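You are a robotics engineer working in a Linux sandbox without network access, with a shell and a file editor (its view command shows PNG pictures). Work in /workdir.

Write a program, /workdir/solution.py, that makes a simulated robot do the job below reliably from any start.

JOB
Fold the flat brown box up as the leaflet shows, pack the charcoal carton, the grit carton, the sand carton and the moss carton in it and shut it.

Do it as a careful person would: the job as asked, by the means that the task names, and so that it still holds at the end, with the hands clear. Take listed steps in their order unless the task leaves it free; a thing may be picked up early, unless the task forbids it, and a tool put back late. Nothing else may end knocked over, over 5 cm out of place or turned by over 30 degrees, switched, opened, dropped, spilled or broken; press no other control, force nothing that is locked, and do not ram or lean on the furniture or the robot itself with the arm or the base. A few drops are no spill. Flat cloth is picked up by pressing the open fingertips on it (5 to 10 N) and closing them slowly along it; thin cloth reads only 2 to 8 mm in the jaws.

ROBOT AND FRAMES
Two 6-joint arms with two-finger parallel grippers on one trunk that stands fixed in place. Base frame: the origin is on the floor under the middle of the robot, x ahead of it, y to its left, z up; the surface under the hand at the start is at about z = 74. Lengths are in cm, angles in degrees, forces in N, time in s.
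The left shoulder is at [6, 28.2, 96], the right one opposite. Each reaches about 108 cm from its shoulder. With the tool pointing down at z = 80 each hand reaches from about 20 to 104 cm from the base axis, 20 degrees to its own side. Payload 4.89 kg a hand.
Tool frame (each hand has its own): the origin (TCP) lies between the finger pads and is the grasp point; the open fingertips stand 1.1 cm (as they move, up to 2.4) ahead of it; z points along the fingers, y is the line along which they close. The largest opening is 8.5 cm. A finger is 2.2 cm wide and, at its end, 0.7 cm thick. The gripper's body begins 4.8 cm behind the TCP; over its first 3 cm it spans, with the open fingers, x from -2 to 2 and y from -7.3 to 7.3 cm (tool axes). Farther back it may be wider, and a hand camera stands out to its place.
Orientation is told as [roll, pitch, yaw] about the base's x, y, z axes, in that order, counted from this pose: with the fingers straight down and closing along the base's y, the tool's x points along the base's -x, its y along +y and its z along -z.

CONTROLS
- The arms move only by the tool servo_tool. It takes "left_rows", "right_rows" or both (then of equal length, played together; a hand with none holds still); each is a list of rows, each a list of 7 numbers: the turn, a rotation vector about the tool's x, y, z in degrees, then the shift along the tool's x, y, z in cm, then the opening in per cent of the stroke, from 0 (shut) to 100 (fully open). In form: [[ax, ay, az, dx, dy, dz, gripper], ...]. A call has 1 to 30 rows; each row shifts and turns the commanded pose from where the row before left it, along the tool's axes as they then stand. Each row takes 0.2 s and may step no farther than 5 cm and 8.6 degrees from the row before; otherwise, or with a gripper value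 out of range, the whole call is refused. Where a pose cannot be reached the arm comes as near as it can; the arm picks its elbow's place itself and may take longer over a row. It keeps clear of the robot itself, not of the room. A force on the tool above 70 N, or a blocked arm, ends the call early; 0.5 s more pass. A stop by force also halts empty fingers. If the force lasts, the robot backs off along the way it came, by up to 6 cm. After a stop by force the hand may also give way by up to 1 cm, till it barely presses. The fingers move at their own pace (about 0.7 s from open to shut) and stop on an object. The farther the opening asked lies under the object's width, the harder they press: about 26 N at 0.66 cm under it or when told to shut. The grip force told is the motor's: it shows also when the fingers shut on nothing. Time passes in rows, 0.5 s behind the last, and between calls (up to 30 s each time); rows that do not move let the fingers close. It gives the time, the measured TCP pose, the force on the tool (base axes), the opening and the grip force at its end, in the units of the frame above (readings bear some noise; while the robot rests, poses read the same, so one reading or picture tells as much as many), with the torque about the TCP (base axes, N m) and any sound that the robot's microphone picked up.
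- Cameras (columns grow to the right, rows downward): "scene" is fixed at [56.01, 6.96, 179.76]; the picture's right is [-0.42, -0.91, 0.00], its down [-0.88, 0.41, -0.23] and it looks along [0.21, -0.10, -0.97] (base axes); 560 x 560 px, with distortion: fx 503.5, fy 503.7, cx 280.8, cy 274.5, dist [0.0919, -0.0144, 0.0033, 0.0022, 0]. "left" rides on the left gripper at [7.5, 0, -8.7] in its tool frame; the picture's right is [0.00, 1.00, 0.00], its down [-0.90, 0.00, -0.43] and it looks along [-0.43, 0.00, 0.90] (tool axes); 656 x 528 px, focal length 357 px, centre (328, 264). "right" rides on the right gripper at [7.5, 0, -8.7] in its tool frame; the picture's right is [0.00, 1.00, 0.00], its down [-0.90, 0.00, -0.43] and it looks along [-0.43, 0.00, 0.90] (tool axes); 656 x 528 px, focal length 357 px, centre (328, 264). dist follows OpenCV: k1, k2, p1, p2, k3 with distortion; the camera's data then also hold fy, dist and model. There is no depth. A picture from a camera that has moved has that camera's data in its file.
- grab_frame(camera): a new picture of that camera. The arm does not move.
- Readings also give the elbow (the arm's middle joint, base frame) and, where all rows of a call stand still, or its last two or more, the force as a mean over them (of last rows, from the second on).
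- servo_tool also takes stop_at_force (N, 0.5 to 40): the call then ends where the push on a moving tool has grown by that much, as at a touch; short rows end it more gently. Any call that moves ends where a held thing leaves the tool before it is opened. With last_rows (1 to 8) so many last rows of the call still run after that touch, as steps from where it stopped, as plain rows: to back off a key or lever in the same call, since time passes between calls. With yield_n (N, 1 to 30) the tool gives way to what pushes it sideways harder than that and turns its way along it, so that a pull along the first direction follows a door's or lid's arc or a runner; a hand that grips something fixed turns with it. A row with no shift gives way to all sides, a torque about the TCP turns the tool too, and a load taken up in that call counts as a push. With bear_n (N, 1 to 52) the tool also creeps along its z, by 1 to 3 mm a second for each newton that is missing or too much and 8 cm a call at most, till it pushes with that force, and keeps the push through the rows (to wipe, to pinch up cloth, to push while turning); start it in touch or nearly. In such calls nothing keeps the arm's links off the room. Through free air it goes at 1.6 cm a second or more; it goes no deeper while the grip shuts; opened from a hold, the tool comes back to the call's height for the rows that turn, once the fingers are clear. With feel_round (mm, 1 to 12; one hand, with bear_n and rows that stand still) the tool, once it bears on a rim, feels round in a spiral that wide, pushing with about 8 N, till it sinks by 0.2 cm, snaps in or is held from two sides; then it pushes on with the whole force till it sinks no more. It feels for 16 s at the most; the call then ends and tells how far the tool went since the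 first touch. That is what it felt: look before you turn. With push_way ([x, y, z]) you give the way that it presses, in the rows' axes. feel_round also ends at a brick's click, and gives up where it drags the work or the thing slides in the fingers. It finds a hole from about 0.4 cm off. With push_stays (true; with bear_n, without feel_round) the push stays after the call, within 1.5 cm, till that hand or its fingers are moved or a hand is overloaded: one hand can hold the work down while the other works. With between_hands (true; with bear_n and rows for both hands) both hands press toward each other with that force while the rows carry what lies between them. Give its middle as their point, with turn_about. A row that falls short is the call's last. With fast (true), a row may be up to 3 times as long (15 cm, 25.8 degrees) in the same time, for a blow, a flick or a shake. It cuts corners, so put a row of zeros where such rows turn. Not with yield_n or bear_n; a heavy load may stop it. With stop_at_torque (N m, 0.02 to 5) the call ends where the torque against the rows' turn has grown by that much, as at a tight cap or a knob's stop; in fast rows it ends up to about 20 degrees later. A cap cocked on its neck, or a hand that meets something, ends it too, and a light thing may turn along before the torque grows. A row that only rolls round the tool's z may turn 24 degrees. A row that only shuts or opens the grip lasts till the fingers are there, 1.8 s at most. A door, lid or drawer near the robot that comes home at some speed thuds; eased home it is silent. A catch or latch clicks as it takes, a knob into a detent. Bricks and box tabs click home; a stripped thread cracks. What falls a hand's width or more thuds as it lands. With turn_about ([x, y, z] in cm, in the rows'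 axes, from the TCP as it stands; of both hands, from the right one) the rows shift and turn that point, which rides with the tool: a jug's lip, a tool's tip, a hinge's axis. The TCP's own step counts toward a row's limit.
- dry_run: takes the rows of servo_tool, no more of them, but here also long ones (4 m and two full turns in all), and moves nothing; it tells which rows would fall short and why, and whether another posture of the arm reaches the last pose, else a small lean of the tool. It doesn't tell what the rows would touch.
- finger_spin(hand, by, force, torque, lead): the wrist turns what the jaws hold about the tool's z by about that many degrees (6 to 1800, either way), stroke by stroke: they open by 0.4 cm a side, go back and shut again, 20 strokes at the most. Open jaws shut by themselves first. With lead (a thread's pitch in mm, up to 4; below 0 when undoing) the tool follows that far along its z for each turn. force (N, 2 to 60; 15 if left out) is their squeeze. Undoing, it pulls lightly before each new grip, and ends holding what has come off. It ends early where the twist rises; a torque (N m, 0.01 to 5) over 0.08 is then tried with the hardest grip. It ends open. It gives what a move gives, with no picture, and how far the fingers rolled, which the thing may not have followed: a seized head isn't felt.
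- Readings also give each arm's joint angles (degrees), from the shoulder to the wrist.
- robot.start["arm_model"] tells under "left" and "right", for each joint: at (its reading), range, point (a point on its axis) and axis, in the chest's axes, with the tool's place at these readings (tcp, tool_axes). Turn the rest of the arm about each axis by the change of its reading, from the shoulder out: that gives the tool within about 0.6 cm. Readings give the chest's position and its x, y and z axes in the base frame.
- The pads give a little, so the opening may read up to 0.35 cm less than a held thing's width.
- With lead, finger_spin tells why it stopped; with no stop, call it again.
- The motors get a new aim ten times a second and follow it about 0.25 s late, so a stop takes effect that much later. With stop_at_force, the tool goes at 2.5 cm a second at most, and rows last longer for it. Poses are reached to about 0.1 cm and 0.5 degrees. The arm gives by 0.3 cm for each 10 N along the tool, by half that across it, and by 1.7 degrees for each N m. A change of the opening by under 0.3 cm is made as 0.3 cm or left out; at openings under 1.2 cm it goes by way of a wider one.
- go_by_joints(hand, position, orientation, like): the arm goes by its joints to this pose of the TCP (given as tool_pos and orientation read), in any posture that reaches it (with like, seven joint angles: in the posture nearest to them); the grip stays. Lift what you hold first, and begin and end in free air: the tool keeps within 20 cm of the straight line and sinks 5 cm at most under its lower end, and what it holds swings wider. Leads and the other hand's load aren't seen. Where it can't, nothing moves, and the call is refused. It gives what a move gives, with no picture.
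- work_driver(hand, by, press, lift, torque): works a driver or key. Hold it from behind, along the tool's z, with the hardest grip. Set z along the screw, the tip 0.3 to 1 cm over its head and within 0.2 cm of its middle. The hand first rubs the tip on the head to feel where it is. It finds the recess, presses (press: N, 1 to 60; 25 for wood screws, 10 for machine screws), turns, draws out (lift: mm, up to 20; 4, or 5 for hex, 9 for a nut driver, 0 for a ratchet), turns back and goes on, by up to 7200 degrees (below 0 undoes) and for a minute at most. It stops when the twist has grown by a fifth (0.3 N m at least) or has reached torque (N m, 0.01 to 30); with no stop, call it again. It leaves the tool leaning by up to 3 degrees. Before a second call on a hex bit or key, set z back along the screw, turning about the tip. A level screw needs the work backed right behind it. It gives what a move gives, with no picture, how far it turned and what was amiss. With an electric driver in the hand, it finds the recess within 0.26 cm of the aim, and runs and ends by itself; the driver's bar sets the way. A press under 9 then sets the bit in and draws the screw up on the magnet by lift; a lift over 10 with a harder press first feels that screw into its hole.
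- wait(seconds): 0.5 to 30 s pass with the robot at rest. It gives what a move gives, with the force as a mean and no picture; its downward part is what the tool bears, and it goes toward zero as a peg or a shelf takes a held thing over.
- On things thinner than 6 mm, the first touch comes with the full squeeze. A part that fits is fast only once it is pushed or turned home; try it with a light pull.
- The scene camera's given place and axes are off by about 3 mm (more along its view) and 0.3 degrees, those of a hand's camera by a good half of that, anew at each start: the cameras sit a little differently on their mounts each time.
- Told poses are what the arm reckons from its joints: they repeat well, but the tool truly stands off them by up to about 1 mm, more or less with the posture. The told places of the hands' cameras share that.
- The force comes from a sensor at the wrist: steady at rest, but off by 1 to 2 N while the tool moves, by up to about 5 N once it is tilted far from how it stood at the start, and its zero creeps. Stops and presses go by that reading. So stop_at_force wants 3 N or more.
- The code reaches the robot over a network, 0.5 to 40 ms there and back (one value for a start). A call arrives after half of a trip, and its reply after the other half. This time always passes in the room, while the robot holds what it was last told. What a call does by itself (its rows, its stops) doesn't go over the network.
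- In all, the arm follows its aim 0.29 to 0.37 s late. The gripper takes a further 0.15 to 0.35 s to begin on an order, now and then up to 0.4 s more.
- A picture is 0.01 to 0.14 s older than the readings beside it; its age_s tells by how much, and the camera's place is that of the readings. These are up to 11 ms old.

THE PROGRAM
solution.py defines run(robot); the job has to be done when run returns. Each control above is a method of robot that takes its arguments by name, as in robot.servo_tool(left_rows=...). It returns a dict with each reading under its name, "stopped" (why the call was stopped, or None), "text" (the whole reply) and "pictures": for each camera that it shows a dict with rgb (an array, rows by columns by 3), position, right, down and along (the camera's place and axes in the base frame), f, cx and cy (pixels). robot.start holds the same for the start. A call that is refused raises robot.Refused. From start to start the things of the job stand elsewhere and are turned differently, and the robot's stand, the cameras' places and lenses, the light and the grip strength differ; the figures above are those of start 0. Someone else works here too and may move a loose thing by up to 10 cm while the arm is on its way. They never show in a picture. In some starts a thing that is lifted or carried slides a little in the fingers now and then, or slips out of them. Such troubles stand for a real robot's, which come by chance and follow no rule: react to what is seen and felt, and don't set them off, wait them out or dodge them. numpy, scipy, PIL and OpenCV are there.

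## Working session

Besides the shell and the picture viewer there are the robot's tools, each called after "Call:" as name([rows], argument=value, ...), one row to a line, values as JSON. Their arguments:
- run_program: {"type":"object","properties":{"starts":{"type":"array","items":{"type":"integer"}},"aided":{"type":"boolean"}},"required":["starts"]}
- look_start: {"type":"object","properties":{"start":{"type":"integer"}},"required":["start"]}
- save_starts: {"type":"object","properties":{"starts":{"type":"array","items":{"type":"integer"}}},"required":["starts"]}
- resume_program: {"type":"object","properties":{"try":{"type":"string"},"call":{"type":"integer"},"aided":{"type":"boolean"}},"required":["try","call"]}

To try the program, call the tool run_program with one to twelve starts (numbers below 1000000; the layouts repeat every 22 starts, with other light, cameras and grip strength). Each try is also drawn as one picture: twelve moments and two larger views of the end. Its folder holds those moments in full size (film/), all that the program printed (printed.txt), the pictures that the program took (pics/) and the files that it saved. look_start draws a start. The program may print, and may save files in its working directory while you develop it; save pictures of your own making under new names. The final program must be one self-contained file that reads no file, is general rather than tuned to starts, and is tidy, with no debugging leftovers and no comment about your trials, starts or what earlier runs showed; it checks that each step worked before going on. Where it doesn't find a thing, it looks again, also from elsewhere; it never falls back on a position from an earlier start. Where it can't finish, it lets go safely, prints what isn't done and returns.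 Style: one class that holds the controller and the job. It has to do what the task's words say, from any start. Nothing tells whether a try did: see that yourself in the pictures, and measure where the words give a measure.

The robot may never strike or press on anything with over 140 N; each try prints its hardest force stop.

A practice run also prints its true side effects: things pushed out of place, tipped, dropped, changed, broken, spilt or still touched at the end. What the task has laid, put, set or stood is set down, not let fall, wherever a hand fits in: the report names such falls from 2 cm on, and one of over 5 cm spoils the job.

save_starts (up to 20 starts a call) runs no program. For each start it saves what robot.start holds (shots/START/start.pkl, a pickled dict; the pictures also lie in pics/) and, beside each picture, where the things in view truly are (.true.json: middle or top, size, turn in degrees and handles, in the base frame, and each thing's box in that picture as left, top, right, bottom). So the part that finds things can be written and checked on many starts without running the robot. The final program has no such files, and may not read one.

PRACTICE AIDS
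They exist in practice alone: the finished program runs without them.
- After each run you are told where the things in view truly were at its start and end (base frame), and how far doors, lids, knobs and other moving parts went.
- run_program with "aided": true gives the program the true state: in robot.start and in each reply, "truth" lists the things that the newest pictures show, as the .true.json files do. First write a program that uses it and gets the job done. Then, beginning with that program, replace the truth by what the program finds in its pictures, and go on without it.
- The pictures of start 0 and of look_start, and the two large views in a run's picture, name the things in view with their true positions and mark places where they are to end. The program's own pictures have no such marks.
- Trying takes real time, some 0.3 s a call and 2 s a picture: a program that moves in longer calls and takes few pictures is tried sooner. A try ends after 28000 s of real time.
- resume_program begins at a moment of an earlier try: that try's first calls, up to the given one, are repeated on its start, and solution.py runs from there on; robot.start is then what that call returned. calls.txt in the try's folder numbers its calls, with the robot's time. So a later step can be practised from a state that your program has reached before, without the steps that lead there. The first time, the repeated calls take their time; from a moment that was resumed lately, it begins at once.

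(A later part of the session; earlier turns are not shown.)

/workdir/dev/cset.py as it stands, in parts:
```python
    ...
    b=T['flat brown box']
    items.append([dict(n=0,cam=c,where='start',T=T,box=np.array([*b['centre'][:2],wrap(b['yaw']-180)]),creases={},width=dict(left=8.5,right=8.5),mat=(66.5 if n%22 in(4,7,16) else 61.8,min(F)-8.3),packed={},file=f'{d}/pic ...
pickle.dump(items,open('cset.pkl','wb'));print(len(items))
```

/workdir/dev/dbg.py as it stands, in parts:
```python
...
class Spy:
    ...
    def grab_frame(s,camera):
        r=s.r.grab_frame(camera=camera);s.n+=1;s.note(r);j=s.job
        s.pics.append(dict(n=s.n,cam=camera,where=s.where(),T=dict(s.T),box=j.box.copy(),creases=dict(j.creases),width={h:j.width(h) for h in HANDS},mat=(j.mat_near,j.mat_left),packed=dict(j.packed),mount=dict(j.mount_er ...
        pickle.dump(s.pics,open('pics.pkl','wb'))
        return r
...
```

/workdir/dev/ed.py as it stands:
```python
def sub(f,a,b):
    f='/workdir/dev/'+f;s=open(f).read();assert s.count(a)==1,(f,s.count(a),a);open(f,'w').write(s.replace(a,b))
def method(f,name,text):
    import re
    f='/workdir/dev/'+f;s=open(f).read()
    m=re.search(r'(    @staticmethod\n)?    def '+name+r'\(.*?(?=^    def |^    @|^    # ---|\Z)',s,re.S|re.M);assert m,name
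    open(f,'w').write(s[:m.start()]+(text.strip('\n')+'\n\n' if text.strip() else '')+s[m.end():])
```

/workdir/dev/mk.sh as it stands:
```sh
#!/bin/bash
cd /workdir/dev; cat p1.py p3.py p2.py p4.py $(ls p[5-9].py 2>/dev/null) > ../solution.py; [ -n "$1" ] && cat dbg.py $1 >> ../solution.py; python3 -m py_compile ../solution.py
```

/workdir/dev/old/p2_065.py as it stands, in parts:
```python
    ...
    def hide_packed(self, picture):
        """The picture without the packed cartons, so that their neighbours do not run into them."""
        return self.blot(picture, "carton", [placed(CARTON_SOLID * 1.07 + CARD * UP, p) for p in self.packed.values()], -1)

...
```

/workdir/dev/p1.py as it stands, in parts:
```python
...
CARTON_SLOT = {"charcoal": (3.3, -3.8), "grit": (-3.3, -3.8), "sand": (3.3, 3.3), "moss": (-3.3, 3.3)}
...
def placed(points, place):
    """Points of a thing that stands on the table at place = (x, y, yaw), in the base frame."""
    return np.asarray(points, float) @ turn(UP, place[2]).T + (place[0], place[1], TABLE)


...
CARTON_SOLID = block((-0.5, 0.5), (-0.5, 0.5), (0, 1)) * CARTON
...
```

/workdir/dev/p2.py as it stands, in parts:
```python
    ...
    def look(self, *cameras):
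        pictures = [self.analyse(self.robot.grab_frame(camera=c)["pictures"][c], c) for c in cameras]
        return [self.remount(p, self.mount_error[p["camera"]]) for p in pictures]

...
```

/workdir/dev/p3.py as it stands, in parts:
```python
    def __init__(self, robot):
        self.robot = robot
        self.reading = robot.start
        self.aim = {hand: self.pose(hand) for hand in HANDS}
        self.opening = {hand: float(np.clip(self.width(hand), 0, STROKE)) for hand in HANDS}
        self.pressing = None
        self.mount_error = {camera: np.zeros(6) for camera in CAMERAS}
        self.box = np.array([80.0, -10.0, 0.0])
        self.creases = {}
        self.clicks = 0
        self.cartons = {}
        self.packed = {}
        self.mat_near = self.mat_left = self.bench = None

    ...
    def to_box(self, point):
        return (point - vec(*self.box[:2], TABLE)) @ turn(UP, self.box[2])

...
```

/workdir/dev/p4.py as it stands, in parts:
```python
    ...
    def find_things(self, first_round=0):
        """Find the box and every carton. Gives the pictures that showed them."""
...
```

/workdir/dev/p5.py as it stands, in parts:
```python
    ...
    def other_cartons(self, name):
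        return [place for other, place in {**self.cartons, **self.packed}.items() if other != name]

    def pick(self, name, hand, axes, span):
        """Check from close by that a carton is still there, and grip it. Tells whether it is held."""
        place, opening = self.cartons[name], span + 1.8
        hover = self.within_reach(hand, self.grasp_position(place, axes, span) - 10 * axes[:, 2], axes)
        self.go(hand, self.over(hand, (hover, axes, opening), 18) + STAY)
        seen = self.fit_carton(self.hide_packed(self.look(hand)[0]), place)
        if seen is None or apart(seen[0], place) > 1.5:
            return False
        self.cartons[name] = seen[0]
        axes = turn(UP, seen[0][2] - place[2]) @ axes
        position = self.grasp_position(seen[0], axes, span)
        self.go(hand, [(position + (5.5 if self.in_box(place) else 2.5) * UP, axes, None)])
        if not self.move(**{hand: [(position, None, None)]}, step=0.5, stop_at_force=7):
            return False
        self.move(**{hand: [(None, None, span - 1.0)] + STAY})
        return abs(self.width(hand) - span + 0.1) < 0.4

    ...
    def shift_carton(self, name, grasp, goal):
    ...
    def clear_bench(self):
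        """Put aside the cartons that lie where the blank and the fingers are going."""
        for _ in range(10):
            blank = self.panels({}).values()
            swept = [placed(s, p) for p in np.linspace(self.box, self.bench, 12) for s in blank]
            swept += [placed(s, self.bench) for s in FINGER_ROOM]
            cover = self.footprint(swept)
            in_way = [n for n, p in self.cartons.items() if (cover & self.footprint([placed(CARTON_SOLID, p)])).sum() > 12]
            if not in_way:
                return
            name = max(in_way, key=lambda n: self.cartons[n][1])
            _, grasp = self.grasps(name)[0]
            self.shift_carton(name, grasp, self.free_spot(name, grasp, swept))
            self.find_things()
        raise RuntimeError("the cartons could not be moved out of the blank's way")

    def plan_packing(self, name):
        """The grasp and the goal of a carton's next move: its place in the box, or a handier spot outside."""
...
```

```bash
cd /workdir/dev && cat > e.py <<'EOF'
from ed import *
sub('p3.py','        self.packed = {}\n','')
sub('p5.py','{**self.cartons, **self.packed}.items()','self.cartons.items()')
sub('p5.py','self.hide_packed(self.look(hand)[0])','self.look(hand)[0]')
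method('p5.py','pack','''    def unpacked(self):
        """The cartons that do not lie within their places in the box."""
        return [name for name, place in self.cartons.items()
                if (abs(self.to_box(placed(CARTON_SOLID, place))[:, :2] - CARTON_SLOT[name]) > (3.2, 3.8)).any()]

    def pack(self):
        """Lay the cartons in the box, two by two, and look after each move whether they lie right."""
        moves = dict.fromkeys(CARTON_SLOT, 0)
        self.find_things()
        while self.unpacked():
            name = self.unpacked()[0]
            if moves[name] == 8:
                raise RuntimeError(f"the {name} carton could not be laid in the box")
            self.shift_carton(name, *self.plan_packing(name))
            self.find_things(max(0, moves[name] - 2))
            moves[name] += 1
''')
sub('dbg.py','packed=dict(j.packed)','packed={}')
EOF
python3 e.py; grep -n packed p*.py; cat p2.py
```

```text
p5.py:145:    def unpacked(self):
p5.py:154:        while self.unpacked():
p5.py:155:            name = self.unpacked()[0]
p7.py:79:        print("The box is folded, packed and shut.")
    # ------------------------------------------------------------------ seeing

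    def look(self, *cameras):
        pictures = [self.analyse(self.robot.grab_frame(camera=c)["pictures"][c], c) for c in cameras]
        return [self.remount(p, self.mount_error[p["camera"]]) for p in pictures]

    @staticmethod
    def remount(picture, error):
        """The picture with its camera shifted along, and turned about, the camera's own axes."""
        axes = np.array([picture["right"], picture["down"], picture["along"]], float)
        right, down, along = axes @ turn(error[3:] @ axes, 1).T
        return dict(picture, position=picture["position"] + error[:3] @ axes, right=right, down=down, along=along)

    def analyse(self, picture, camera):
        """Add to a picture what each pixel's colour says: card or mat, and carton or not."""
        rgb = cv2.GaussianBlur(np.asarray(picture["rgb"], np.float32), (0, 0), 0.7) + 4
        red, green, blue = np.moveaxis(np.log(rgb), -1, 0)
        blueness, greenness, bright = blue - red, green - (red + blue) / 2, rgb.max(-1)
        clear = np.pad(np.ones_like(bright[3:-3, 3:-3]), 3)
        if camera in HANDS:
            rows, columns = np.indices(bright.shape)
            below = (rows - picture["cy"]) / picture["f"] - 0.18 + 0.043 * self.tip_length(self.width(camera))
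            aside = abs(columns - picture["cx"]) / picture["f"] - self.width(camera) / 28 + 0.02
            clear[(below > 0.45) | ((below > 0) & (aside > 0) & (aside < 0.16 + 1.6 * below))] = 0
        mat = (blueness > 0.07) & (blueness < 0.7) & (abs(greenness - 0.06) < 0.15) & (bright > 40) & (clear > 0)
        if mat.any():
            # The mat tells the camera's colour cast, and how much a bright exposure has washed the colours out.
            gain = np.interp(np.median(bright[mat]), (110, 200), (1, 1.8))
            blueness = 0.3 + gain * (blueness - np.median(blueness[mat]))
            greenness = 0.06 + gain * (greenness - np.median(greenness[mat]))
        warmth = np.clip(-(blueness + 0.08) / 0.4, -1, 1) * (greenness < 0.3) * (bright > 24)
        return dict(picture, camera=camera, smooth=rgb, clear=clear, warmth=(warmth * clear).astype(np.float32),
                    mat=(mat & (abs(blueness - 0.35) < 0.2)).astype(np.float32),
                    colour=np.dstack([blueness, greenness]))

    @staticmethod
    def project(picture, points):
        """Pixels and depths of points of the base frame."""
        axes = np.array([picture["right"], picture["down"], picture["along"]], float)
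        x, y, depth = np.moveaxis((points - np.asarray(picture["position"], float)) @ axes.T, -1, 0)
        x, y = x / np.maximum(depth, 0.5), y / np.maximum(depth, 0.5)
        if picture.get("dist") is not None:
            k1, k2, p1, p2, k3 = picture["dist"]
            r = np.minimum(x * x + y * y, 1.5)
            k = 1 + k1 * r + k2 * r ** 2 + k3 * r ** 3
            x, y = x * k + 2 * p1 * x * y + p2 * (r + 2 * x * x), y * k + 2 * p2 * x * y + p1 * (r + 2 * y * y)
        pixels = np.stack([picture["cx"] + picture["f"] * x, picture["cy"] + picture.get("fy", picture["f"]) * y], -1)
        return pixels.astype(np.float32), depth

    @staticmethod
    def sample(layer, pixels):
        pixels = pixels.astype(np.float32)
        return cv2.remap(layer, pixels[..., 0], pixels[..., 1], cv2.INTER_LINEAR)

    def top_view(self, picture, layer, height=0.0):
        points = np.dstack([GRID, np.full(GRID.shape[:2], TABLE + height)])
        return self.sample(picture[layer], self.project(picture, points)[0])

    @staticmethod
    def footprint(solids):
        """The cells of the top view that convex solids cover."""
        cover = np.zeros(GRID.shape[:2], np.uint8)
        for solid in solids:
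            corners = np.round((solid[:, :2] - GRID[0, 0]) / CELL).astype(np.int32)
            cv2.fillConvexPoly(cover, cv2.convexHull(corners[:, ::-1].copy()), 1)
        return cover

    def outline(self, picture, solids):
        """Points along the outline that convex solids show in a picture, and its outward normals."""
        cover = np.zeros(picture["clear"].shape, np.uint8)
        points, normals = [np.zeros((0, 3))], [np.zeros((0, 2))]
        for solid in solids:
            pixels, depth = self.project(picture, solid)
            if depth.min() < 2:
                return points[0], normals[0]
            hull = cv2.convexHull(pixels, returnPoints=False)[:, 0]
            cv2.fillConvexPoly(cover, np.round(pixels[hull]).astype(np.int32), 1)
            for a, b in zip(hull, np.roll(hull, -1)):
                count = int(np.linalg.norm(solid[b] - solid[a]) / 0.45)
                along = pixels[b] - pixels[a]
                if count > 2 and np.linalg.norm(along) > 5:
                    points.append(np.linspace(solid[a], solid[b], count + 1)[1:-1])
                    normals.append(np.tile((along[1], -along[0]) / np.linalg.norm(along), (count - 1, 1)))
        points, normals = np.vstack(points), np.vstack(normals)
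        if not len(points):
            return points, normals
        beside = (self.project(picture, points)[0] + 2.5 * normals)[None]
        keep = (self.sample(cover, beside)[0] == 0) & (self.sample(picture["clear"], beside)[0] > 0.9)
        return points[keep], normals[keep]

    def edges(self, picture, layer, solids, reach):
        """Where the layer falls from positive to negative within reach of the solids' outline.

        Gives the points that have such an edge, their normals, the edges' offsets in pixels, and
        how many points of the outline are in view.
        """
        points, normals = self.outline(picture, solids)
        if not len(points):
            return points, normals, np.zeros(0), 0
        pixels, depth = self.project(picture, points)
        span = int(np.clip(reach * picture["f"] / np.median(depth), 2, 30))
        steps = np.arange(-span - 4, span + 4.1, 0.5)
        profile = self.sample(picture[layer], pixels[:, None] + steps[:, None] * normals[:, None])
        windows = np.lib.stride_tricks.sliding_window_view(profile, 17, axis=1)
        inside, outside = windows[..., :6].mean(-1), windows[..., -6:].mean(-1)
        fall = windows[..., 4:8].mean(-1) - windows[..., 9:13].mean(-1)
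        score = fall * (inside > 0.35) * (outside < -0.55) * (1 - 0.3 * abs(steps[8:-8]) / span)
        offset, found = steps[8:-8][score.argmax(1)], score.max(1) > 0.4
        across = offset[:, None] + np.arange(-3, 3.1, 0.5)
        colours = self.sample(picture["smooth"], pixels[:, None] + across[..., None] * normals[:, None])
        colours -= 0.8 * colours.mean(-1, keepdims=True)
        slope = np.maximum(np.einsum("nkc,nc->nk", np.diff(colours, axis=1), colours[:, -1] - colours[:, 0]), 1e-3) ** 2
        offset = offset + slope @ np.arange(-2.75, 2.8, 0.5) / slope.sum(1)
        return points[found], normals[found], offset[found], len(points)

    def misfit(self, picture, layer, solids, place, reach):
        """How far a thing's outline lies off a picture's edges, point by point.

        Also gives how that changes with the thing's place and with the camera's, each point's
        weight, and how many points of the outline are in view.
        """
        points, normals, offset, seen = self.edges(picture, layer, [placed(s, place) for s in solids], reach)
        pixels, depth = self.project(picture, points)
        scale = picture["f"] / depth
        axes = [picture["right"], picture["down"], picture["along"]]
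        ways = [vec(1, 0), vec(0, 1), np.radians(np.cross(UP, points - vec(*place[:2])))]
        ways += [-axis for axis in axes] + [np.radians(np.cross(points - picture["position"], axis)) for axis in axes]
        slope = [((self.project(picture, points + 0.1 * way)[0] - pixels) * normals).sum(1) * 10 / scale for way in ways]
        return offset / scale, np.stack(slope, 1), np.minimum(scale / 9, 1) ** 3, seen

    @staticmethod
    def solve(miss, slope, weight, reach, stiffness):
        """The change that best removes the misses, with little heed to those that stand out."""
        change = np.zeros(len(stiffness))
        for tolerance in np.geomspace(reach, 0.15, 6):
            trust = weight / (1 + ((miss - slope @ change) / tolerance) ** 2) ** 2
            change = np.linalg.solve((slope.T * trust) @ slope + np.diag(stiffness), slope.T @ (trust * miss))
        return change

    def fit(self, pictures, layer, solids, place, reaches):
        """Move a thing's place till its outline lies on the pictures' edges.

        Gives the place, the number of outline points that agree and their share of those in view.
        """
        place, agree, seen = np.array(place, float), 0, [0]
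        for reach in reaches:
            *parts, seen = zip(*[self.misfit(p, layer, solids, place, reach) for p in pictures])
            miss, slope, weight = map(np.concatenate, parts)
            change = self.solve(miss, slope[:, :3], weight, reach, (0.02, 0.02, 1e-4))
            agree = int((abs(miss - slope[:, :3] @ change) < 0.3).sum())
            place += change
        return place, agree, agree / max(sum(seen), 1)

    def calibrate(self, pictures):
        """Work out how the cameras really sit on their mounts, from several views of the box at rest."""
        solids, parts = list(self.panels(self.creases).values()), []
        for picture in pictures:
            miss, slope, weight, _ = self.misfit(picture, "warmth", solids, self.box, 1.2)
            mounts = [slope[:, 3:] * (camera == picture["camera"]) for camera in CAMERAS]
            parts.append((miss, np.hstack([slope[:, :3], *mounts]), weight))
        change = self.solve(*map(np.concatenate, zip(*parts)), 1.5, [1e-4] * 3 + [0.7] * 12 + [0.2] * 6)
        self.box = self.box + change[:3]
        for camera, error in zip(CAMERAS, change[3:].reshape(3, 6)):
            self.mount_error[camera] = self.mount_error[camera] + error

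    @staticmethod
    def panels(angles):
        """The corners of each panel in the box frame, with the creases bent by these angles."""
        frames, solids = {None: (np.eye(3), np.zeros(3))}, {}
        for name, (parent, way, corners) in PANELS.items():
            out = vec(*way)
            crease = out * corners[0][0] + UP * CARD / 2
            bend = turn(np.cross(out, UP), angles.get(name, 0))
            axes, origin = frames[parent]
            axes, origin = frames[name] = axes @ bend, origin + axes @ (crease - bend @ crease)
            flat = [out * d + abs(np.cross(out, UP)) * s + UP * z for z in (0, CARD) for d, s in corners]
            solids[name] = np.array(flat) @ axes.T + origin
        return solids

    def search_box(self, pictures, solids, guess, yaws):
        """The place at which the box's shape covers the most card and has the most mat around it."""
        on_mat = GRID[..., 0] > self.mat_near + 0.5
        views = [self.top_view(p, "warmth") for p in pictures]
        views = [(view * (abs(view) > 0.6) * on_mat)[::2, ::2].astype(np.float32) for view in views]
        anchor = np.round((guess[:2] - GRID[0, 0]) / CELL / 2).astype(int)
        best = (-np.inf, guess)
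        for yaw in yaws:
            score = 0
            for picture, view in zip(pictures, views):
                eye = np.asarray(picture["position"], float)
                rays = [placed(s, (*guess[:2], yaw)) - eye for s in solids]
                shape = self.footprint([eye + r * (TABLE - eye[2]) / np.minimum(r[:, 2:], -3) for r in rays])[::2, ::2]
                kernel = 3.0 * shape - 2.0 * cv2.dilate(shape, np.ones((9, 9), np.uint8))
                score = score + cv2.filter2D(view, -1, kernel, anchor=(int(anchor[1]), int(anchor[0])),
                                             borderType=cv2.BORDER_CONSTANT)
            if score.max() > best[0]:
                best = (score.max(), np.array([*GRID[::2, ::2][np.unravel_index(score.argmax(), score.shape)], yaw]))
        return best[1]

    def measure_mat(self, pictures):
        """Find the mat's near and left edges. Tells whether enough of it is in view."""
        mat = np.max([self.top_view(p, "mat") for p in pictures], 0) > 0.5
        mat = cv2.morphologyEx(mat.astype(np.uint8), cv2.MORPH_OPEN, np.ones((5, 5), np.uint8))
        _, labels, stats, _ = cv2.connectedComponentsWithStats(mat)
        mat = mat * (stats[labels, cv2.CC_STAT_AREA] * CELL ** 2 > 300)
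        rows, columns = np.flatnonzero(mat.sum(1) * CELL > 15), np.flatnonzero(mat.sum(0) * CELL > 15)
        if not len(rows) or not len(columns):
            return False
        self.mat_near, self.mat_left = GRID[rows[0], 0, 0], GRID[0, columns[-1], 1]
        return True

    def stands(self, picture, name):
        """Whether a folded panel stands square: the flutes of its cut top edge show where they should.

        The flap's edge runs along the flutes, so it is told by the mat that shows where it lay.
        """
        if name == "flap":
            bed = placed(block(np.arange(-4, 6), (-34.3, -33.8, -33.3)), self.box)
            return self.sample(picture["warmth"], self.project(picture, bed)[0][None]).mean() < -0.3
        solid = self.panels({**self.creases, "back wall": 0})[name]
        start, end = solid[solid[:, 2] > solid[:, 2].max() - 0.01].reshape(2, 2, 3).mean(0)
        way, along = (end - start) / apart(start, end), np.arange(0, min(apart(start, end), 8), 0.08)
        beside = start + block(*[np.arange(-1.4, 1.5, 0.1)] * 2)[..., None] * np.cross(UP, way)
        lines = np.linspace(beside[:, 0], beside[:, 1] + along[-1] * way, len(along), axis=1)
        shade = np.log(20 + self.sample(picture["smooth"][..., 0], self.project(picture, placed(lines, self.box))[0]))
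        window = np.hanning(len(along)) / np.hanning(len(along)).sum()
        shade = shade - (shade @ window)[:, None]
        ripple = abs((shade * window) @ np.exp(2j * np.pi * along / FLUTE))
        self.score = (ripple / np.sqrt(shade ** 2 @ window + 0.003)).max()
        return self.score > 0.4

    def lid_tilt(self, pictures):
        """How far the lid stands open: the tilt at which its print looks the same in two pictures."""
        tilts, likeness = np.arange(-4, 40, 0.5), []
        u, along = np.meshgrid(np.arange(-6.5, 6.6, 0.15), np.arange(6, 15, 0.15))
        for tilt in tilts:
            points = placed(np.dstack([u, along * cos(tilt) - 8.65, along * sin(tilt) + 5.6]), self.box)
            views = [self.sample(p["smooth"][..., 0], self.project(p, points)[0]) for p in pictures]
            a, b = (view - cv2.GaussianBlur(view, (0, 0), 5) for view in views)
            likeness.append((a * b).sum() / (np.linalg.norm(a) * np.linalg.norm(b) + 1))
        self.score = max(likeness)
        return tilts[np.argmax(likeness)] if max(likeness) > 0.4 else 90

    def blot(self, picture, layer, solids, value):
        """The picture with a layer set to a value wherever the solids show."""
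        blotted = picture[layer].copy()
        for solid in solids:
            pixels, depth = self.project(picture, solid)
            if depth.min() > 2:
                cv2.fillConvexPoly(blotted, np.round(cv2.convexHull(pixels)).astype(np.int32), value)
        return {**picture, layer: blotted}

    def rims(self, picture, spots, cell):
        """For a level grid of spots, how clear an edge runs along each side of a carton's outline round them."""
        pixels = self.project(picture, spots)[0]
        patch = np.log(20 + self.sample(picture["smooth"], pixels))
        lengthwise, crosswise = (np.einsum("ijc,ijc->ij", slope, slope) for slope in np.gradient(patch, cell, axis=(0, 1)))
        grain = (lengthwise - crosswise) / (lengthwise + crosswise + 0.15) * (self.sample(picture["clear"], pixels) > 0.99)
        sides = []
        for axis, sign in ((0, 1), (1, -1)):
            strip = [int(length / cell) | 1 for length in (CARTON[1 - axis] - 0.6, 0.35)]
            edge = cv2.blur(sign * grain, tuple(strip[::sign]))
            sides.append([np.roll(edge, way * round((CARTON[axis] / 2 - 0.1) / cell), axis) for way in (-1, 1)])
        return np.array(sides)

    def carton_scores(self, picture, place, reach, cell):
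        """Spots round a place, and how well the picture's edges fit a carton at each that is turned as the place is."""
        steps = np.arange(-reach - 4, reach + 4, cell)
        grid = np.dstack([*np.meshgrid(steps, steps, indexing="ij"), np.full((len(steps),) * 2, CARD * self.in_box(place))])
        spots, eye = placed(grid, place), (picture["position"] - vec(*place[:2])) @ turn(UP, place[2])
        top, foot = (self.rims(picture, spots + z * UP, cell) for z in (CARTON[2], 0))
        sides = [*top[0], *top[1]] + [np.where(eye[axis] > grid[..., axis], *foot[axis]) for axis in (0, 1)]
        inner = (slice(round(4 / cell), -round(4 / cell)),) * 2
        return spots[inner][..., :2], (0.7 * np.mean(sides, 0) + 0.3 * np.min(sides, 0))[inner]

    def fit_carton(self, picture, place):
        """The exact place of a carton near a place, its colour and how clearly it shows; None if none is there."""
        fits = []
        for yaw in place[2] + np.arange(-12, 13, 1.5):
            spots, score = self.carton_scores(picture, (*place[:2], yaw), 1.5, 0.1)
            fits.append((score.max(), (*spots.reshape(-1, 2)[score.argmax()], yaw)))
        clarity, place = max(fits)
        body = placed(block(np.linspace(-2.7, 2.7, 12), np.linspace(-1.8, 1.8, 9), (0.3, 1.2, 2.1)), place)
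        pixels = self.project(picture, body)[0][None]
        white = self.sample(picture["smooth"], pixels).min(-1)
        colour = np.median(self.sample(picture["colour"], pixels)[white <= np.percentile(white, 30)], 0)
        like_card = colour[0] < -0.25 and colour[1] < 0.2
        return (np.array(place), colour, clarity) if clarity > (0.65 if like_card else 0.5) else None

    def spot_cartons(self, picture):
        """The carton-shaped things on the mat in one picture, as fit_carton gives them."""
        low, high, peaks = np.array([self.mat_near - 2, self.box[1] - 12]), np.array([106, self.mat_left + 5]), []
        middle, half = (low + high) / 2, (high - low) / 2
        for yaw in range(-90, 90, 9):
            spots, score = self.carton_scores(picture, (*middle, yaw), np.linalg.norm(half), 0.22)
            keep = (score == cv2.dilate(score, np.ones((15, 15)))) & (score > 0.3) & (abs(spots - middle) < half).all(-1)
            peaks += [(value, (*spot, yaw)) for value, spot in zip(score[keep], spots[keep])]
        peaks.sort(reverse=True)
        places = [place for i, (_, place) in enumerate(peaks) if all(apart(place, other) > 3 for _, other in peaks[:i])]
        return list(filter(None, (self.fit_carton(picture, place) for place in places[:8])))
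```

```bash
cd /workdir/dev && cat p6.py p7.py; cat dbg.py x2.py; cat last.sh cl.sh
```

```text
    # ------------------------------------------------------------------ folding

    def pull_blank(self):
        """Slide the blank to where both hands reach all of it, its near side over the table's edge."""
        spots = np.array([(-1, 9, 0), (-1, -20, 0)])
        axes = tool(-60, 28, (-0.7, 0.7)), tool(60)
        for _ in range(8):
            if all(abs(self.bench - self.box) < (1.3, 1.8, 3)):
                return
            self.clear_bench()
            # The fingertips slip on the card, so they go farther than it should. It turns
            # only while it slides, so the way bends to the right by as much as it has to turn.
            travel = self.to_box(placed(spots, self.bench)) - spots
            travel *= min(1.25, 18 / np.linalg.norm(travel, axis=1).max())
            bend = turn(UP, -self.box[2]) @ vec(0, -min(6, 1.5 * max(0, abs(self.box[2]) - 2)))
            shares = np.linspace(0, 1, int(np.hypot(np.linalg.norm(travel, axis=1).max(), 2 * bend[1]) / 0.8) + 3)
            steps = [(0, z) for z in (1.5, 0.5, 0)] + [(s, -0.5) for s in shares] + [(1, z) for z in (-0.5, 0.5, 24, 24)]
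            ways = [[self.at(spots[i] + (s - 0.1) * travel[i] + (1 - abs(2 * s - 1)) * bend + z * UP, axes[i], facing=UP)
                     for s, z in steps] for i in (0, 1)]
            self.go_both(*[self.over(hand, way[0]) for hand, way in zip(HANDS, ways)])
            self.go_both(*ways)
            if not self.see_box(self.look(*CAMERAS), spread=35):
                self.find_things()
        raise RuntimeError("the blank could not be slid into reach")

    def pin(self, hold):
        """Hold the card down with one hand while the other finds out exactly where it lies."""
        hand, spot, _, point, view = HOLDS[hold]
        other = HANDS[1 - HANDS.index(hand)]
        for _ in range(4):
            if self.pressing == hold and apart(self.tip(hand), spot) < 1.5:
                return
            self.release()
            self.go(other, self.over(other, self.at(point, view), 20))
            self.press(hold)
            self.see_box(self.look(other, "scene"))
        raise RuntimeError("the box did not stay under the holding hand")

    def inspect(self, hand, v, names):
        """Look from above whether panels that were folded stand as they should."""
        self.go(hand, self.over(hand, self.at((-2, v, 19), tool(0))) + STAY)
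        picture = self.look(hand)[0]
        self.see_box([picture])
        fallen = [name for name in names if not self.stands(picture, name)]
        self.creases.update(dict.fromkeys(fallen, 0))
        if fallen:
            raise RuntimeError(f"the {' and the '.join(fallen)} did not stay up")

    def unfolded(self, names):
        return [name for name in names if self.creases.get(name) != 90]

    def lift_edge(self, hand, spot, out, axes, push, track):
        """Bend a flat panel up: push on its edge, and let friction carry the edge along a track of (inward, up) steps."""
        def edge(inward, z):
            return self.at(spot - inward * out + z * UP, axes, facing=out)

        way = self.over(hand, edge(-0.7, 1), 10)
        for harder in (0, 2, 4):
            # The near edges overhang the table, and a push on the far ones bends the arm upward.
            start, depth = {-1: (-0.6, -0.6), 0: (-0.2, -0.2), 1: (-0.2, -0.4)}[out[0]]
            self.go(hand, way + [edge(-0.7, z) for z in (0.3, start, start)])
            zero, bite = self.force(hand) @ out, 0.03 * push
            for _ in range(6):
                self.go(hand, [edge(bite, depth)] * 2, step=0.4)
                missing, height = push + harder - (self.force(hand) @ out - zero), self.tip(hand)[2]
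                already_up = (spot - self.tip(hand)) @ out > 0.6
                if already_up or missing < 2 and height < 0.06:
                    break
                bite += np.clip(0.045 * missing, 0, 0.5)
                depth -= np.clip(height, 0, 0.3)
            self.go(hand, [edge(bite + inward, depth + z) for inward, z in track], step=0.5)
            if already_up or self.force(hand) @ out - zero > 1.8:
                return
            way = [edge(-1, track[-1][1])]
        raise RuntimeError("a panel's edge could not be lifted")

    def fold_over(self, name, along, push, end, dwell, drift=0.0):
        """Fold a flat panel far past upright with the right hand, so that it springs back to upright."""
        _, way, corners = PANELS[name]
        out, length, axes = vec(*way), max(d for d, _ in corners) - corners[0][0], tool(90)
        crease, radius = out * corners[0][0] + vec(0, along), 0.76 * length

        def beside(r, z, aside=0.0):
            return self.at(crease + r * out + vec(0, aside, z), axes, facing=out)

        self.lift_edge("right", crease + length * out, out, axes, push,
                       [((length - 0.6) * (1 - cos(a)), (length - 0.3) * sin(a)) for a in range(4, 57, 4)])
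        # The panel now stands off the table, so the fingertips can take it again from lower down.
        self.go("right", [beside(length + 1, 0.8 * length)] + [beside(length + 0.8, 0.3)] * 2
                + [beside(length * cos(a) + CARD / 2, length * sin(a) - 1.2) for a in (21, 60)], step=0.6)
        laying = [beside(radius * cos(a) + CARD / 2 * sin(a), radius * sin(a) + CARD / 2 * (1 - cos(a)), drift)
                  for a in np.linspace(90, end, 10)]
        self.go("right", laying + STAY * dwell, step=0.8)
        self.go("right", laying[::-3] + [beside(4, radius + 0.5, drift)], step=2)
        self.creases[name] = 90

    def raise_sides(self):
        sides = ("near side", "far side")
        self.pin("floor from the front")
        for name in self.unfolded(sides):
            self.fold_over(name, along=-1, push=18, end=183, dwell=30)
        self.creases.update({name: -44 for name in PANELS if name.endswith(" ear")})
        self.inspect("right", -17, sides)

    def fold_ear(self, hand, name, lean):
        """Sweep an ear inward round its upright crease, well past square."""
        parent, (_, end), _ = PANELS[name]
        side, axes, way = PANELS[parent][1][0], tool(0, lean, (0, end)), []
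        for a in np.linspace(-55, 170, 19):
            along, normal = vec(-side * sin(a), end * cos(a)), vec(side * cos(a), end * sin(a))
            crease = vec(side * 8.75, end * 8.35, np.interp(a, (40, 90), (1.1, 2.5)))
            point = crease + np.interp(a, (30, 90), (4.8, 4)) * along + CARD / 2 * normal
            way.append(self.at(point, axes, facing=normal, thick=1.25))
        self.go(hand, self.over(hand, way[0], 8))
        self.go(hand, way + STAY * 5, step=1.3)
        self.go(hand, way[:12:-2] + [(way[14][0] + 6 * UP, None, None)], step=2)
        self.creases[name] = 90

    def fold_ears(self):
        for hold, hand, end, lean, lookout in (("floor from the front", "right", "back", 12, -17),
                                               ("floor from the back", "left", "front", 24, 16)):
            ears = self.unfolded((f"far {end} ear", f"near {end} ear"))
            if ears:
                self.pin(hold)
                for name in ears:
                    self.fold_ear(hand, name, lean)
                self.inspect(hand, lookout, ears)

    def fork(self, v, z, lean, opening):
        """The waypoint for the left hand astride the front wall, with its inner fingertip at (v, z)."""
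        axes = tool(0, lean)
        return self.at(vec(PINCH, v, z) + axes[:, 1] * opening / 2, axes, opening)

    def raise_front_wall(self):
        """Bend the front wall's free end off the table, wedge the fingers under it and lead the whole wall up."""
        # A light push and a high track break the upper crease of the wall itself, and spare the inner wall's.
        self.lift_edge("left", vec(0, 19.7), vec(*FRONT), tool(0), 12,
                       [(0.04, 0.9), (0.16, 1.8), (0.62, 3.5), (1.2, 4.3), (1.8, 5), (2.7, 5.2), (3.2, 5.3)])
        self.go("left", [self.at((0, 21.3, 5), tool(0))] + [self.fork(21.6, 0.75, 30, 0)] * 3, step=1)
        zero = self.force("left")
        self.go("left", [self.fork(v, z, 30, 0) for v, z in ((19, 0.75), (15.6, 1.7))], step=0.8)
        self.go("left", [self.fork(9.2 + 6.7 * cos(a), 6.7 * sin(a), 30, 0) for a in range(25, 101, 5)], step=0.6)
        if np.linalg.norm((self.force("left") - zero)[1:]) < 1.5:
            raise RuntimeError("the front wall did not come up")
        self.creases["front wall"] = 90

    def roll_front_wall(self):
        """Roll the inner wall down over the ears with one finger while the other backs the front wall."""
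        def rolled(angle):
            top, lean = min(angle - 10, 97), np.interp(angle, (50, 90, 155), (24, 18, 0))
            v = 8.65 - 0.7 * sin(top) - 4.5 * sin(angle) + CARD / 2 * cos(angle)
            z = 5.45 + 0.7 * cos(top) + 4.5 * cos(angle) + CARD / 2 * sin(angle)
            return self.fork(v, z, lean, (8.75 - v) / cos(lean))

        self.pin("floor from the back")
        if "inner wall" in self.creases:
            # The wall has sprung half open, and comes upright again when its inner part is pushed down.
            way = [self.fork(8.65 + 6.8 * cos(a), 6.8 * sin(a), 45 - a / 5, 5.3) for a in range(60, 136, 5)]
            self.go("left", self.over("left", way[0], 13))
        else:
            self.raise_front_wall()
            way = [self.fork(8.6 - o * cos(24), 6.8 + o * sin(24), 24, o) for o in np.linspace(0.5, 4.3, 8)]
            way += [rolled(angle) for angle in range(55, 101, 5)]
        self.move(0.6, left=way)
        self.creases.update({"wall top": 90, "inner wall": 90})
        for angle in range(108, 159, 10):
            self.move(0.6, left=[rolled(angle - 5), rolled(angle)])
        # A slight pull upward lets the tabs ride over the floor to their slots.
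        for pull in (0, 0.3, 0.6):
            for v, z, opening in ((7.1, 1.7, 1.7), (7.5, 1.9, 1.3), (8.3, 1.9, 0)):
                self.move(0.4, left=[self.fork(v, z + pull, 0, opening)] * 3)
            if 0.7 < self.width("left") < 1.1:
                return
        self.move(left=[(None, None, 7)] + STAY)
        raise RuntimeError("the inner wall did not come down against the front wall")

    def lock_tabs(self):
        """Ease the tabs into their slots, and press on the double wall's top till both have clicked."""
        _, v, z = self.tip("left")
        for down, opening in ((0.4, 0), (0.5, 1.3), (0.5, 2.6)):
            self.move(0.4, left=[self.at((PINCH, v, z - down), tool(0), opening)] * 3)
        self.go("left", [self.at((PINCH, v, 7), tool(0), 2.6)], step=2)
        for u in (0, -4, 4):
            above = self.at((u, v - 0.2, 7), tool(0))
            self.go("left", [above] * 3 + [self.at((u, v - 0.2, 4.4), tool(0))] * 5 + [above], step=0.5)
            if self.clicks >= 2:
                return
        raise RuntimeError("the tabs did not click home")

    def fold_front_wall(self):
        self.roll_front_wall()
        self.lock_tabs()

    def make_room_for_lid(self):
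        """Slide the box leftward by its front wall, so that both hands can get at the lid."""
        grip = (PINCH, 8.3, 1.5)
        self.go("left", self.over("left", self.at(grip, tool(0), 3.0), 8), step=2)
        self.release()
        self.move(left=[(None, None, 0.0)] + STAY)
        self.go("right", self.over("right", self.at((0, -16, 24), tool(90))))
        goal = self.box = self.bench + (0.7, 10, 0)
        self.move(left=[self.at(grip, tool(0))] + STAY, step=1.5)
        self.let_go("left")
        if not self.see_box(self.look("right", "scene")) or apart(self.box, goal) > 2.5:
            raise RuntimeError("the box did not come along")

    def raise_back_wall(self):
        """Crease the back wall: it stays pinned to the table while the tray is stood up against it."""
        def tray_at(angle, gap=-0.45):
            normal = vec(0, cos(angle), sin(angle))
            point = vec(0, -8.65, CARD / 2) + (17.45 + gap) * normal + 2.5 * vec(0, -sin(angle), cos(angle))
            return self.at(point, tool(0, 30), facing=normal)

        self.pin("back wall")
        self.go("left", [self.at((0, 12, 8), tool(0, 30)), tray_at(0, 1), tray_at(0, 0), tray_at(0)])
        self.go("left", [tray_at(a) for a in range(5, 96, 5)] + STAY * 15)
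        stood = self.force("left")[2] > 4
        self.go("left", [tray_at(a) for a in range(90, 44, -5)])
        self.go("left", [tray_at(45, 2), tray_at(45, 8)])
        if not stood:
            raise RuntimeError("the back wall was not creased")
        self.creases["back wall"] = 22

    def fold_wings_and_flap(self):
        self.pin("lid")
        for name in self.unfolded(("near wing", "far wing")):
            self.fold_over(name, along=-22.5, push=15, end=174, dwell=5, drift=-3)
            self.go("right", [self.at((u, -32, 8), tool(90)) for u in (self.tip("right")[0], 13)])
        for name in self.unfolded(("flap",)):
            self.fold_over(name, along=0, push=15, end=155, dwell=5)
        self.inspect("right", -35, ("near wing", "far wing", "flap"))
        self.release()
        self.go("left", [self.at((0, -10, 20), tool(0, 30))])

    def shut(self):
        """Swing the lid over with the right hand; the left backs the box and then tucks the flap in."""
        def on_end(angle, lean):
            axes = tool(90, lean, BACK)
            end = vec(0, -13.5, 2.3) + 16 * vec(0, -cos(angle), sin(angle))
            return self.at(end + axes @ (1.1, 0, 2), axes)

        def on_lid(angle):
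            wall = np.interp(angle, (22, 106, 135, 160), (24, 30, 62, 88))
            crease, normal = vec(0, -8.65 - 5.3 * cos(wall), CARD / 2 + 5.3 * sin(wall)), vec(0, -sin(angle), -cos(angle))
            point = crease + 12 * vec(0, -cos(angle), sin(angle)) + CARD / 2 * normal
            return self.at(point, tool(90, 30, BACK), facing=normal)

        def fence(v, z):
            return self.at((0, v, z), tool(-90, 45), 6.0, facing=FRONT)

        self.go_both(self.over("left", fence(10.5, 4.5)) + [fence(8.9, 4.5)],
                     self.over("right", self.at((0, -33, 2.5), tool(90)), 18))
        self.go("right", [on_end(*step) for step in ((7, 0), (14, 0), (22, 0), (32, 0), (42, 5), (52, 15), (62, 25))]
                + [on_lid(a) for a in (70, 85, 100)], step=2)
        self.creases.update({"back wall": 45, "lid": 40})
        self.go("right", [on_lid(a) for a in (112, 124, 136, 148, 161.5)], step=1)
        self.go("left", [fence(10.5, 4.5), fence(10.5, 7.5), fence(7.1, 6.9)], step=1)
        self.go("right", [on_lid(168.5)], step=0.5)
        self.go("left", [fence(12, 7.5)])
        self.go("right", [on_lid(a) for a in (175, 182)] + STAY * 25, step=0.5)
        self.go("right", [on_lid(165)], step=0.7)
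        self.go_both([self.at((0, 24, 16), tool(-90, 30), 6.0)], [self.at((0, -22, 18), tool(90))])
        pictures = []
        for v in (9, -1):
            self.go("left", self.over("left", self.at((-2, v, 20), tool(0), STROKE), 20) + STAY * 5)
            pictures += self.look("left")
        if self.lid_tilt(pictures) > 3.5:
            raise RuntimeError("the lid did not stay down")

    # ------------------------------------------------------------------ the job

    def withdraw(self):
        """Leave whatever the hands hold or press where it is, and lift them clear."""
        self.release()
        for hand in HANDS:
            self.move(**{hand: [(None, None, min(STROKE, self.width(hand) + 1.2))] + STAY})
            self.move(**{hand: self.over(hand, (*self.aim[hand], None), 24)[:1]})

    def attempt(self, step):
        """Do a step. After a setback, let go, see where things are now and try again."""
        for again in range(4):
            try:
                if again and self.bench is not None:
                    self.find_things()
                    if not self.creases:
                        self.pull_blank()
                    if "front wall" not in self.creases:
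                        self.clear_bench()
                step()
                return True
            except (RuntimeError, self.robot.Refused) as setback:
                print(f"Setback: {setback}.")
                self.withdraw()
        return False

    def work(self):
        steps = [
            ("finding the box and the cartons", self.get_bearings),
            ("sliding the blank into reach", self.pull_blank),
            ("raising the sides", self.raise_sides),
            ("folding the ears in", self.fold_ears),
            ("raising the front wall and rolling it over till its tabs click", self.fold_front_wall),
            ("making room for the lid", self.make_room_for_lid),
            ("raising the back wall", self.raise_back_wall),
            ("folding the wings and the flap in", self.fold_wings_and_flap),
            ("packing the cartons", self.pack),
            ("shutting the lid", self.shut),
        ]
        for number, (_, step) in enumerate(steps):
            if not self.attempt(step):
                print(f"Not done: {', '.join(name for name, _ in steps[number:])}.")
                return
        print("The box is folded, packed and shut.")


def run(robot):
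    BoxPacker(robot).work()

# ---------------- dev only
import sys,pickle,builtins,traceback
np.set_printoptions(precision=2,suppress=True,linewidth=200)
_f=open('log.txt','w')
def log(*a):
    _f.write(' '.join(map(str,a))+'\n');_f.flush()
def print(*a): log('PRINT',*a);builtins.print(*a)
class Spy:
    def __init__(s,r): s.r=r;s.start=r.start;s.Refused=r.Refused;s.T={};s.n=0;s.note(r.start);s.pics=[];s.job=None
    def note(s,r):
        t=r.get('truth') or []
        for x in (t if isinstance(t,list) else t['things']): s.T[x['name']]=x
    def hinges(s):
        b=s.T.get('flat brown box')
        if not b: return ''
        return f"true {b['centre']} {wrap(b['yaw']-180):.0f} tilt {b['tilt']} "+' '.join(''.join(w[0] for w in n[15:].split()).upper()+'=%.0f'%t['now'] for n,t in sorted(s.T.items()) if 'now' in t and 'box' in n and abs(t['now'])>1)
    def where(s): return '>'.join(f'{f.name}:{f.lineno}' for f in traceback.extract_stack()[:-2] if f.filename==__file__ and f.name not in('move','go','go_both','run','<listcomp>','look','wrapped'))[-60:]
    def grab_frame(s,camera):
        r=s.r.grab_frame(camera=camera);s.n+=1;s.note(r);j=s.job
        s.pics.append(dict(n=s.n,cam=camera,where=s.where(),T=dict(s.T),box=j.box.copy(),creases=dict(j.creases),width={h:j.width(h) for h in HANDS},mat=(j.mat_near,j.mat_left),packed={},mount=dict(j.mount_error),pressing=j.pressing,clicks=j.clicks,bench=j.bench,cartons=dict(j.cartons)))
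        pickle.dump(s.pics,open('pics.pkl','wb'))
        return r
    def wait(s,**k): s.n+=1;return s.r.wait(**k)
    def servo_tool(s,**k):
        r=s.r.servo_tool(**k);s.n+=1;j=s.job;j.reading=r
        o=f"{s.n} t={r['time_s']:.0f} {s.where()}"
        for h in HANDS:
            if h+'_rows' in k: o+=f" {h[0]} {j.tip(h)} F{j.force(h).round(1)} w{j.width(h)}"
        if j.pressing and HOLDS[j.pressing][0]+'_rows' not in k: o+=f' pin{j.force(HOLDS[j.pressing][0]).round()}'.replace('.','')
        x=[l for l in r['text'].split('\n') if any(w in l for w in('heard','leant','short'))]
        log(o,r['stopped'] or '',*x)
        return r
def _wrap(name,after):
    f=getattr(BoxPacker,name)
    def wrapped(s,*a,**k):
        r=f(s,*a,**k);after(s,r,*a);return r
    setattr(BoxPacker,name,wrapped)
_wrap('see_box',lambda s,r,*a:log('  BOX',r,s.box,s.robot.hinges()))
_wrap('see_cartons',lambda s,r,*a:log('  CARTONS',r,*[f"{k} {p}"+(f" e{p[:2]-s.robot.T[k+' carton']['centre'][:2]}" if k+' carton' in s.robot.T else '') for k,p in s.cartons.items()]))
_wrap('stands',lambda s,r,p,n:log('  STANDS',n,r,round(float(s.score),2)))
_wrap('lid_tilt',lambda s,r,*a:log('  LID',r,round(float(s.score),2),s.robot.hinges()))
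def make(robot):
    spy=Spy(robot);spy.job=BoxPacker(spy);return spy.job
def _peek(s,r,*a):
    if 'truth' in s.robot.start and s.pressing: s.robot.grab_frame(HOLDS[s.pressing][0]);log('  ==',s.robot.hinges())
for _n in ('raise_front_wall','roll_front_wall','lock_tabs'): _wrap(_n,_peek)
_wrap('inspect',lambda s,r,*a:log('  ==',s.robot.hinges()))
_wrap('calibrate',lambda s,r,*a:log('  CAL',s.box,*s.mount_error.values()))
def run(robot):
    c=make(robot)
    if type(robot).__name__=='Mock': robot.patch(c,globals())
    try: c.work()
    except Exception: log(traceback.format_exc());print('CRASH',traceback.format_exc()[-200:])
#!/bin/bash
# last.sh RUN  : compact log
cd /workdir; d=$(ls -d runs/*$1 | sort -V | tail -1); echo $d; sed -E -e 's/ [^ ]*>([^ >]*>[^ >]*) / \1 /; s/work:[0-9]+>//; s/ +/ /g; s/\[ /[/g; s/ \]/]/g; s/ w0.0//g; s/stopped in row ([0-9]+) \(([a-z])[a-z]+ hand\): /STOP\1\2 /; s/the force on the tool changed by as much.*/touch/; s/ LFE=90//;s/ RFE=90//;s/ LS=90//;s/ RS=90//;s/ FW=90//;s/ tilt 0//' $d/log.txt | cut -c1-200
#!/bin/bash
cd /workdir/dev; ./last.sh $1 | sed -E 's/ (LBE|RBE|LFE|RFE|LS|RS)=-?[0-9]+//g; s/[a-z_]+:[0-9]+>//; s/== true \[.*\] -?[0-9]+//; s/ t=[0-9]+//; s/ pin\[[^]]*\]//' | tr '\n' '|'; echo
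```

```bash
cd /workdir/dev && ./mk.sh x2.py && timeout 500 python3 mock.py 1 2>&1 | tail -5; nproc
```

```text
The box is folded, packed and shut.
1 calls 169 t 404 ch:l0 gr:l0 sa:l0 mo:r-38L>(86,-6) mo:l-8
2
```

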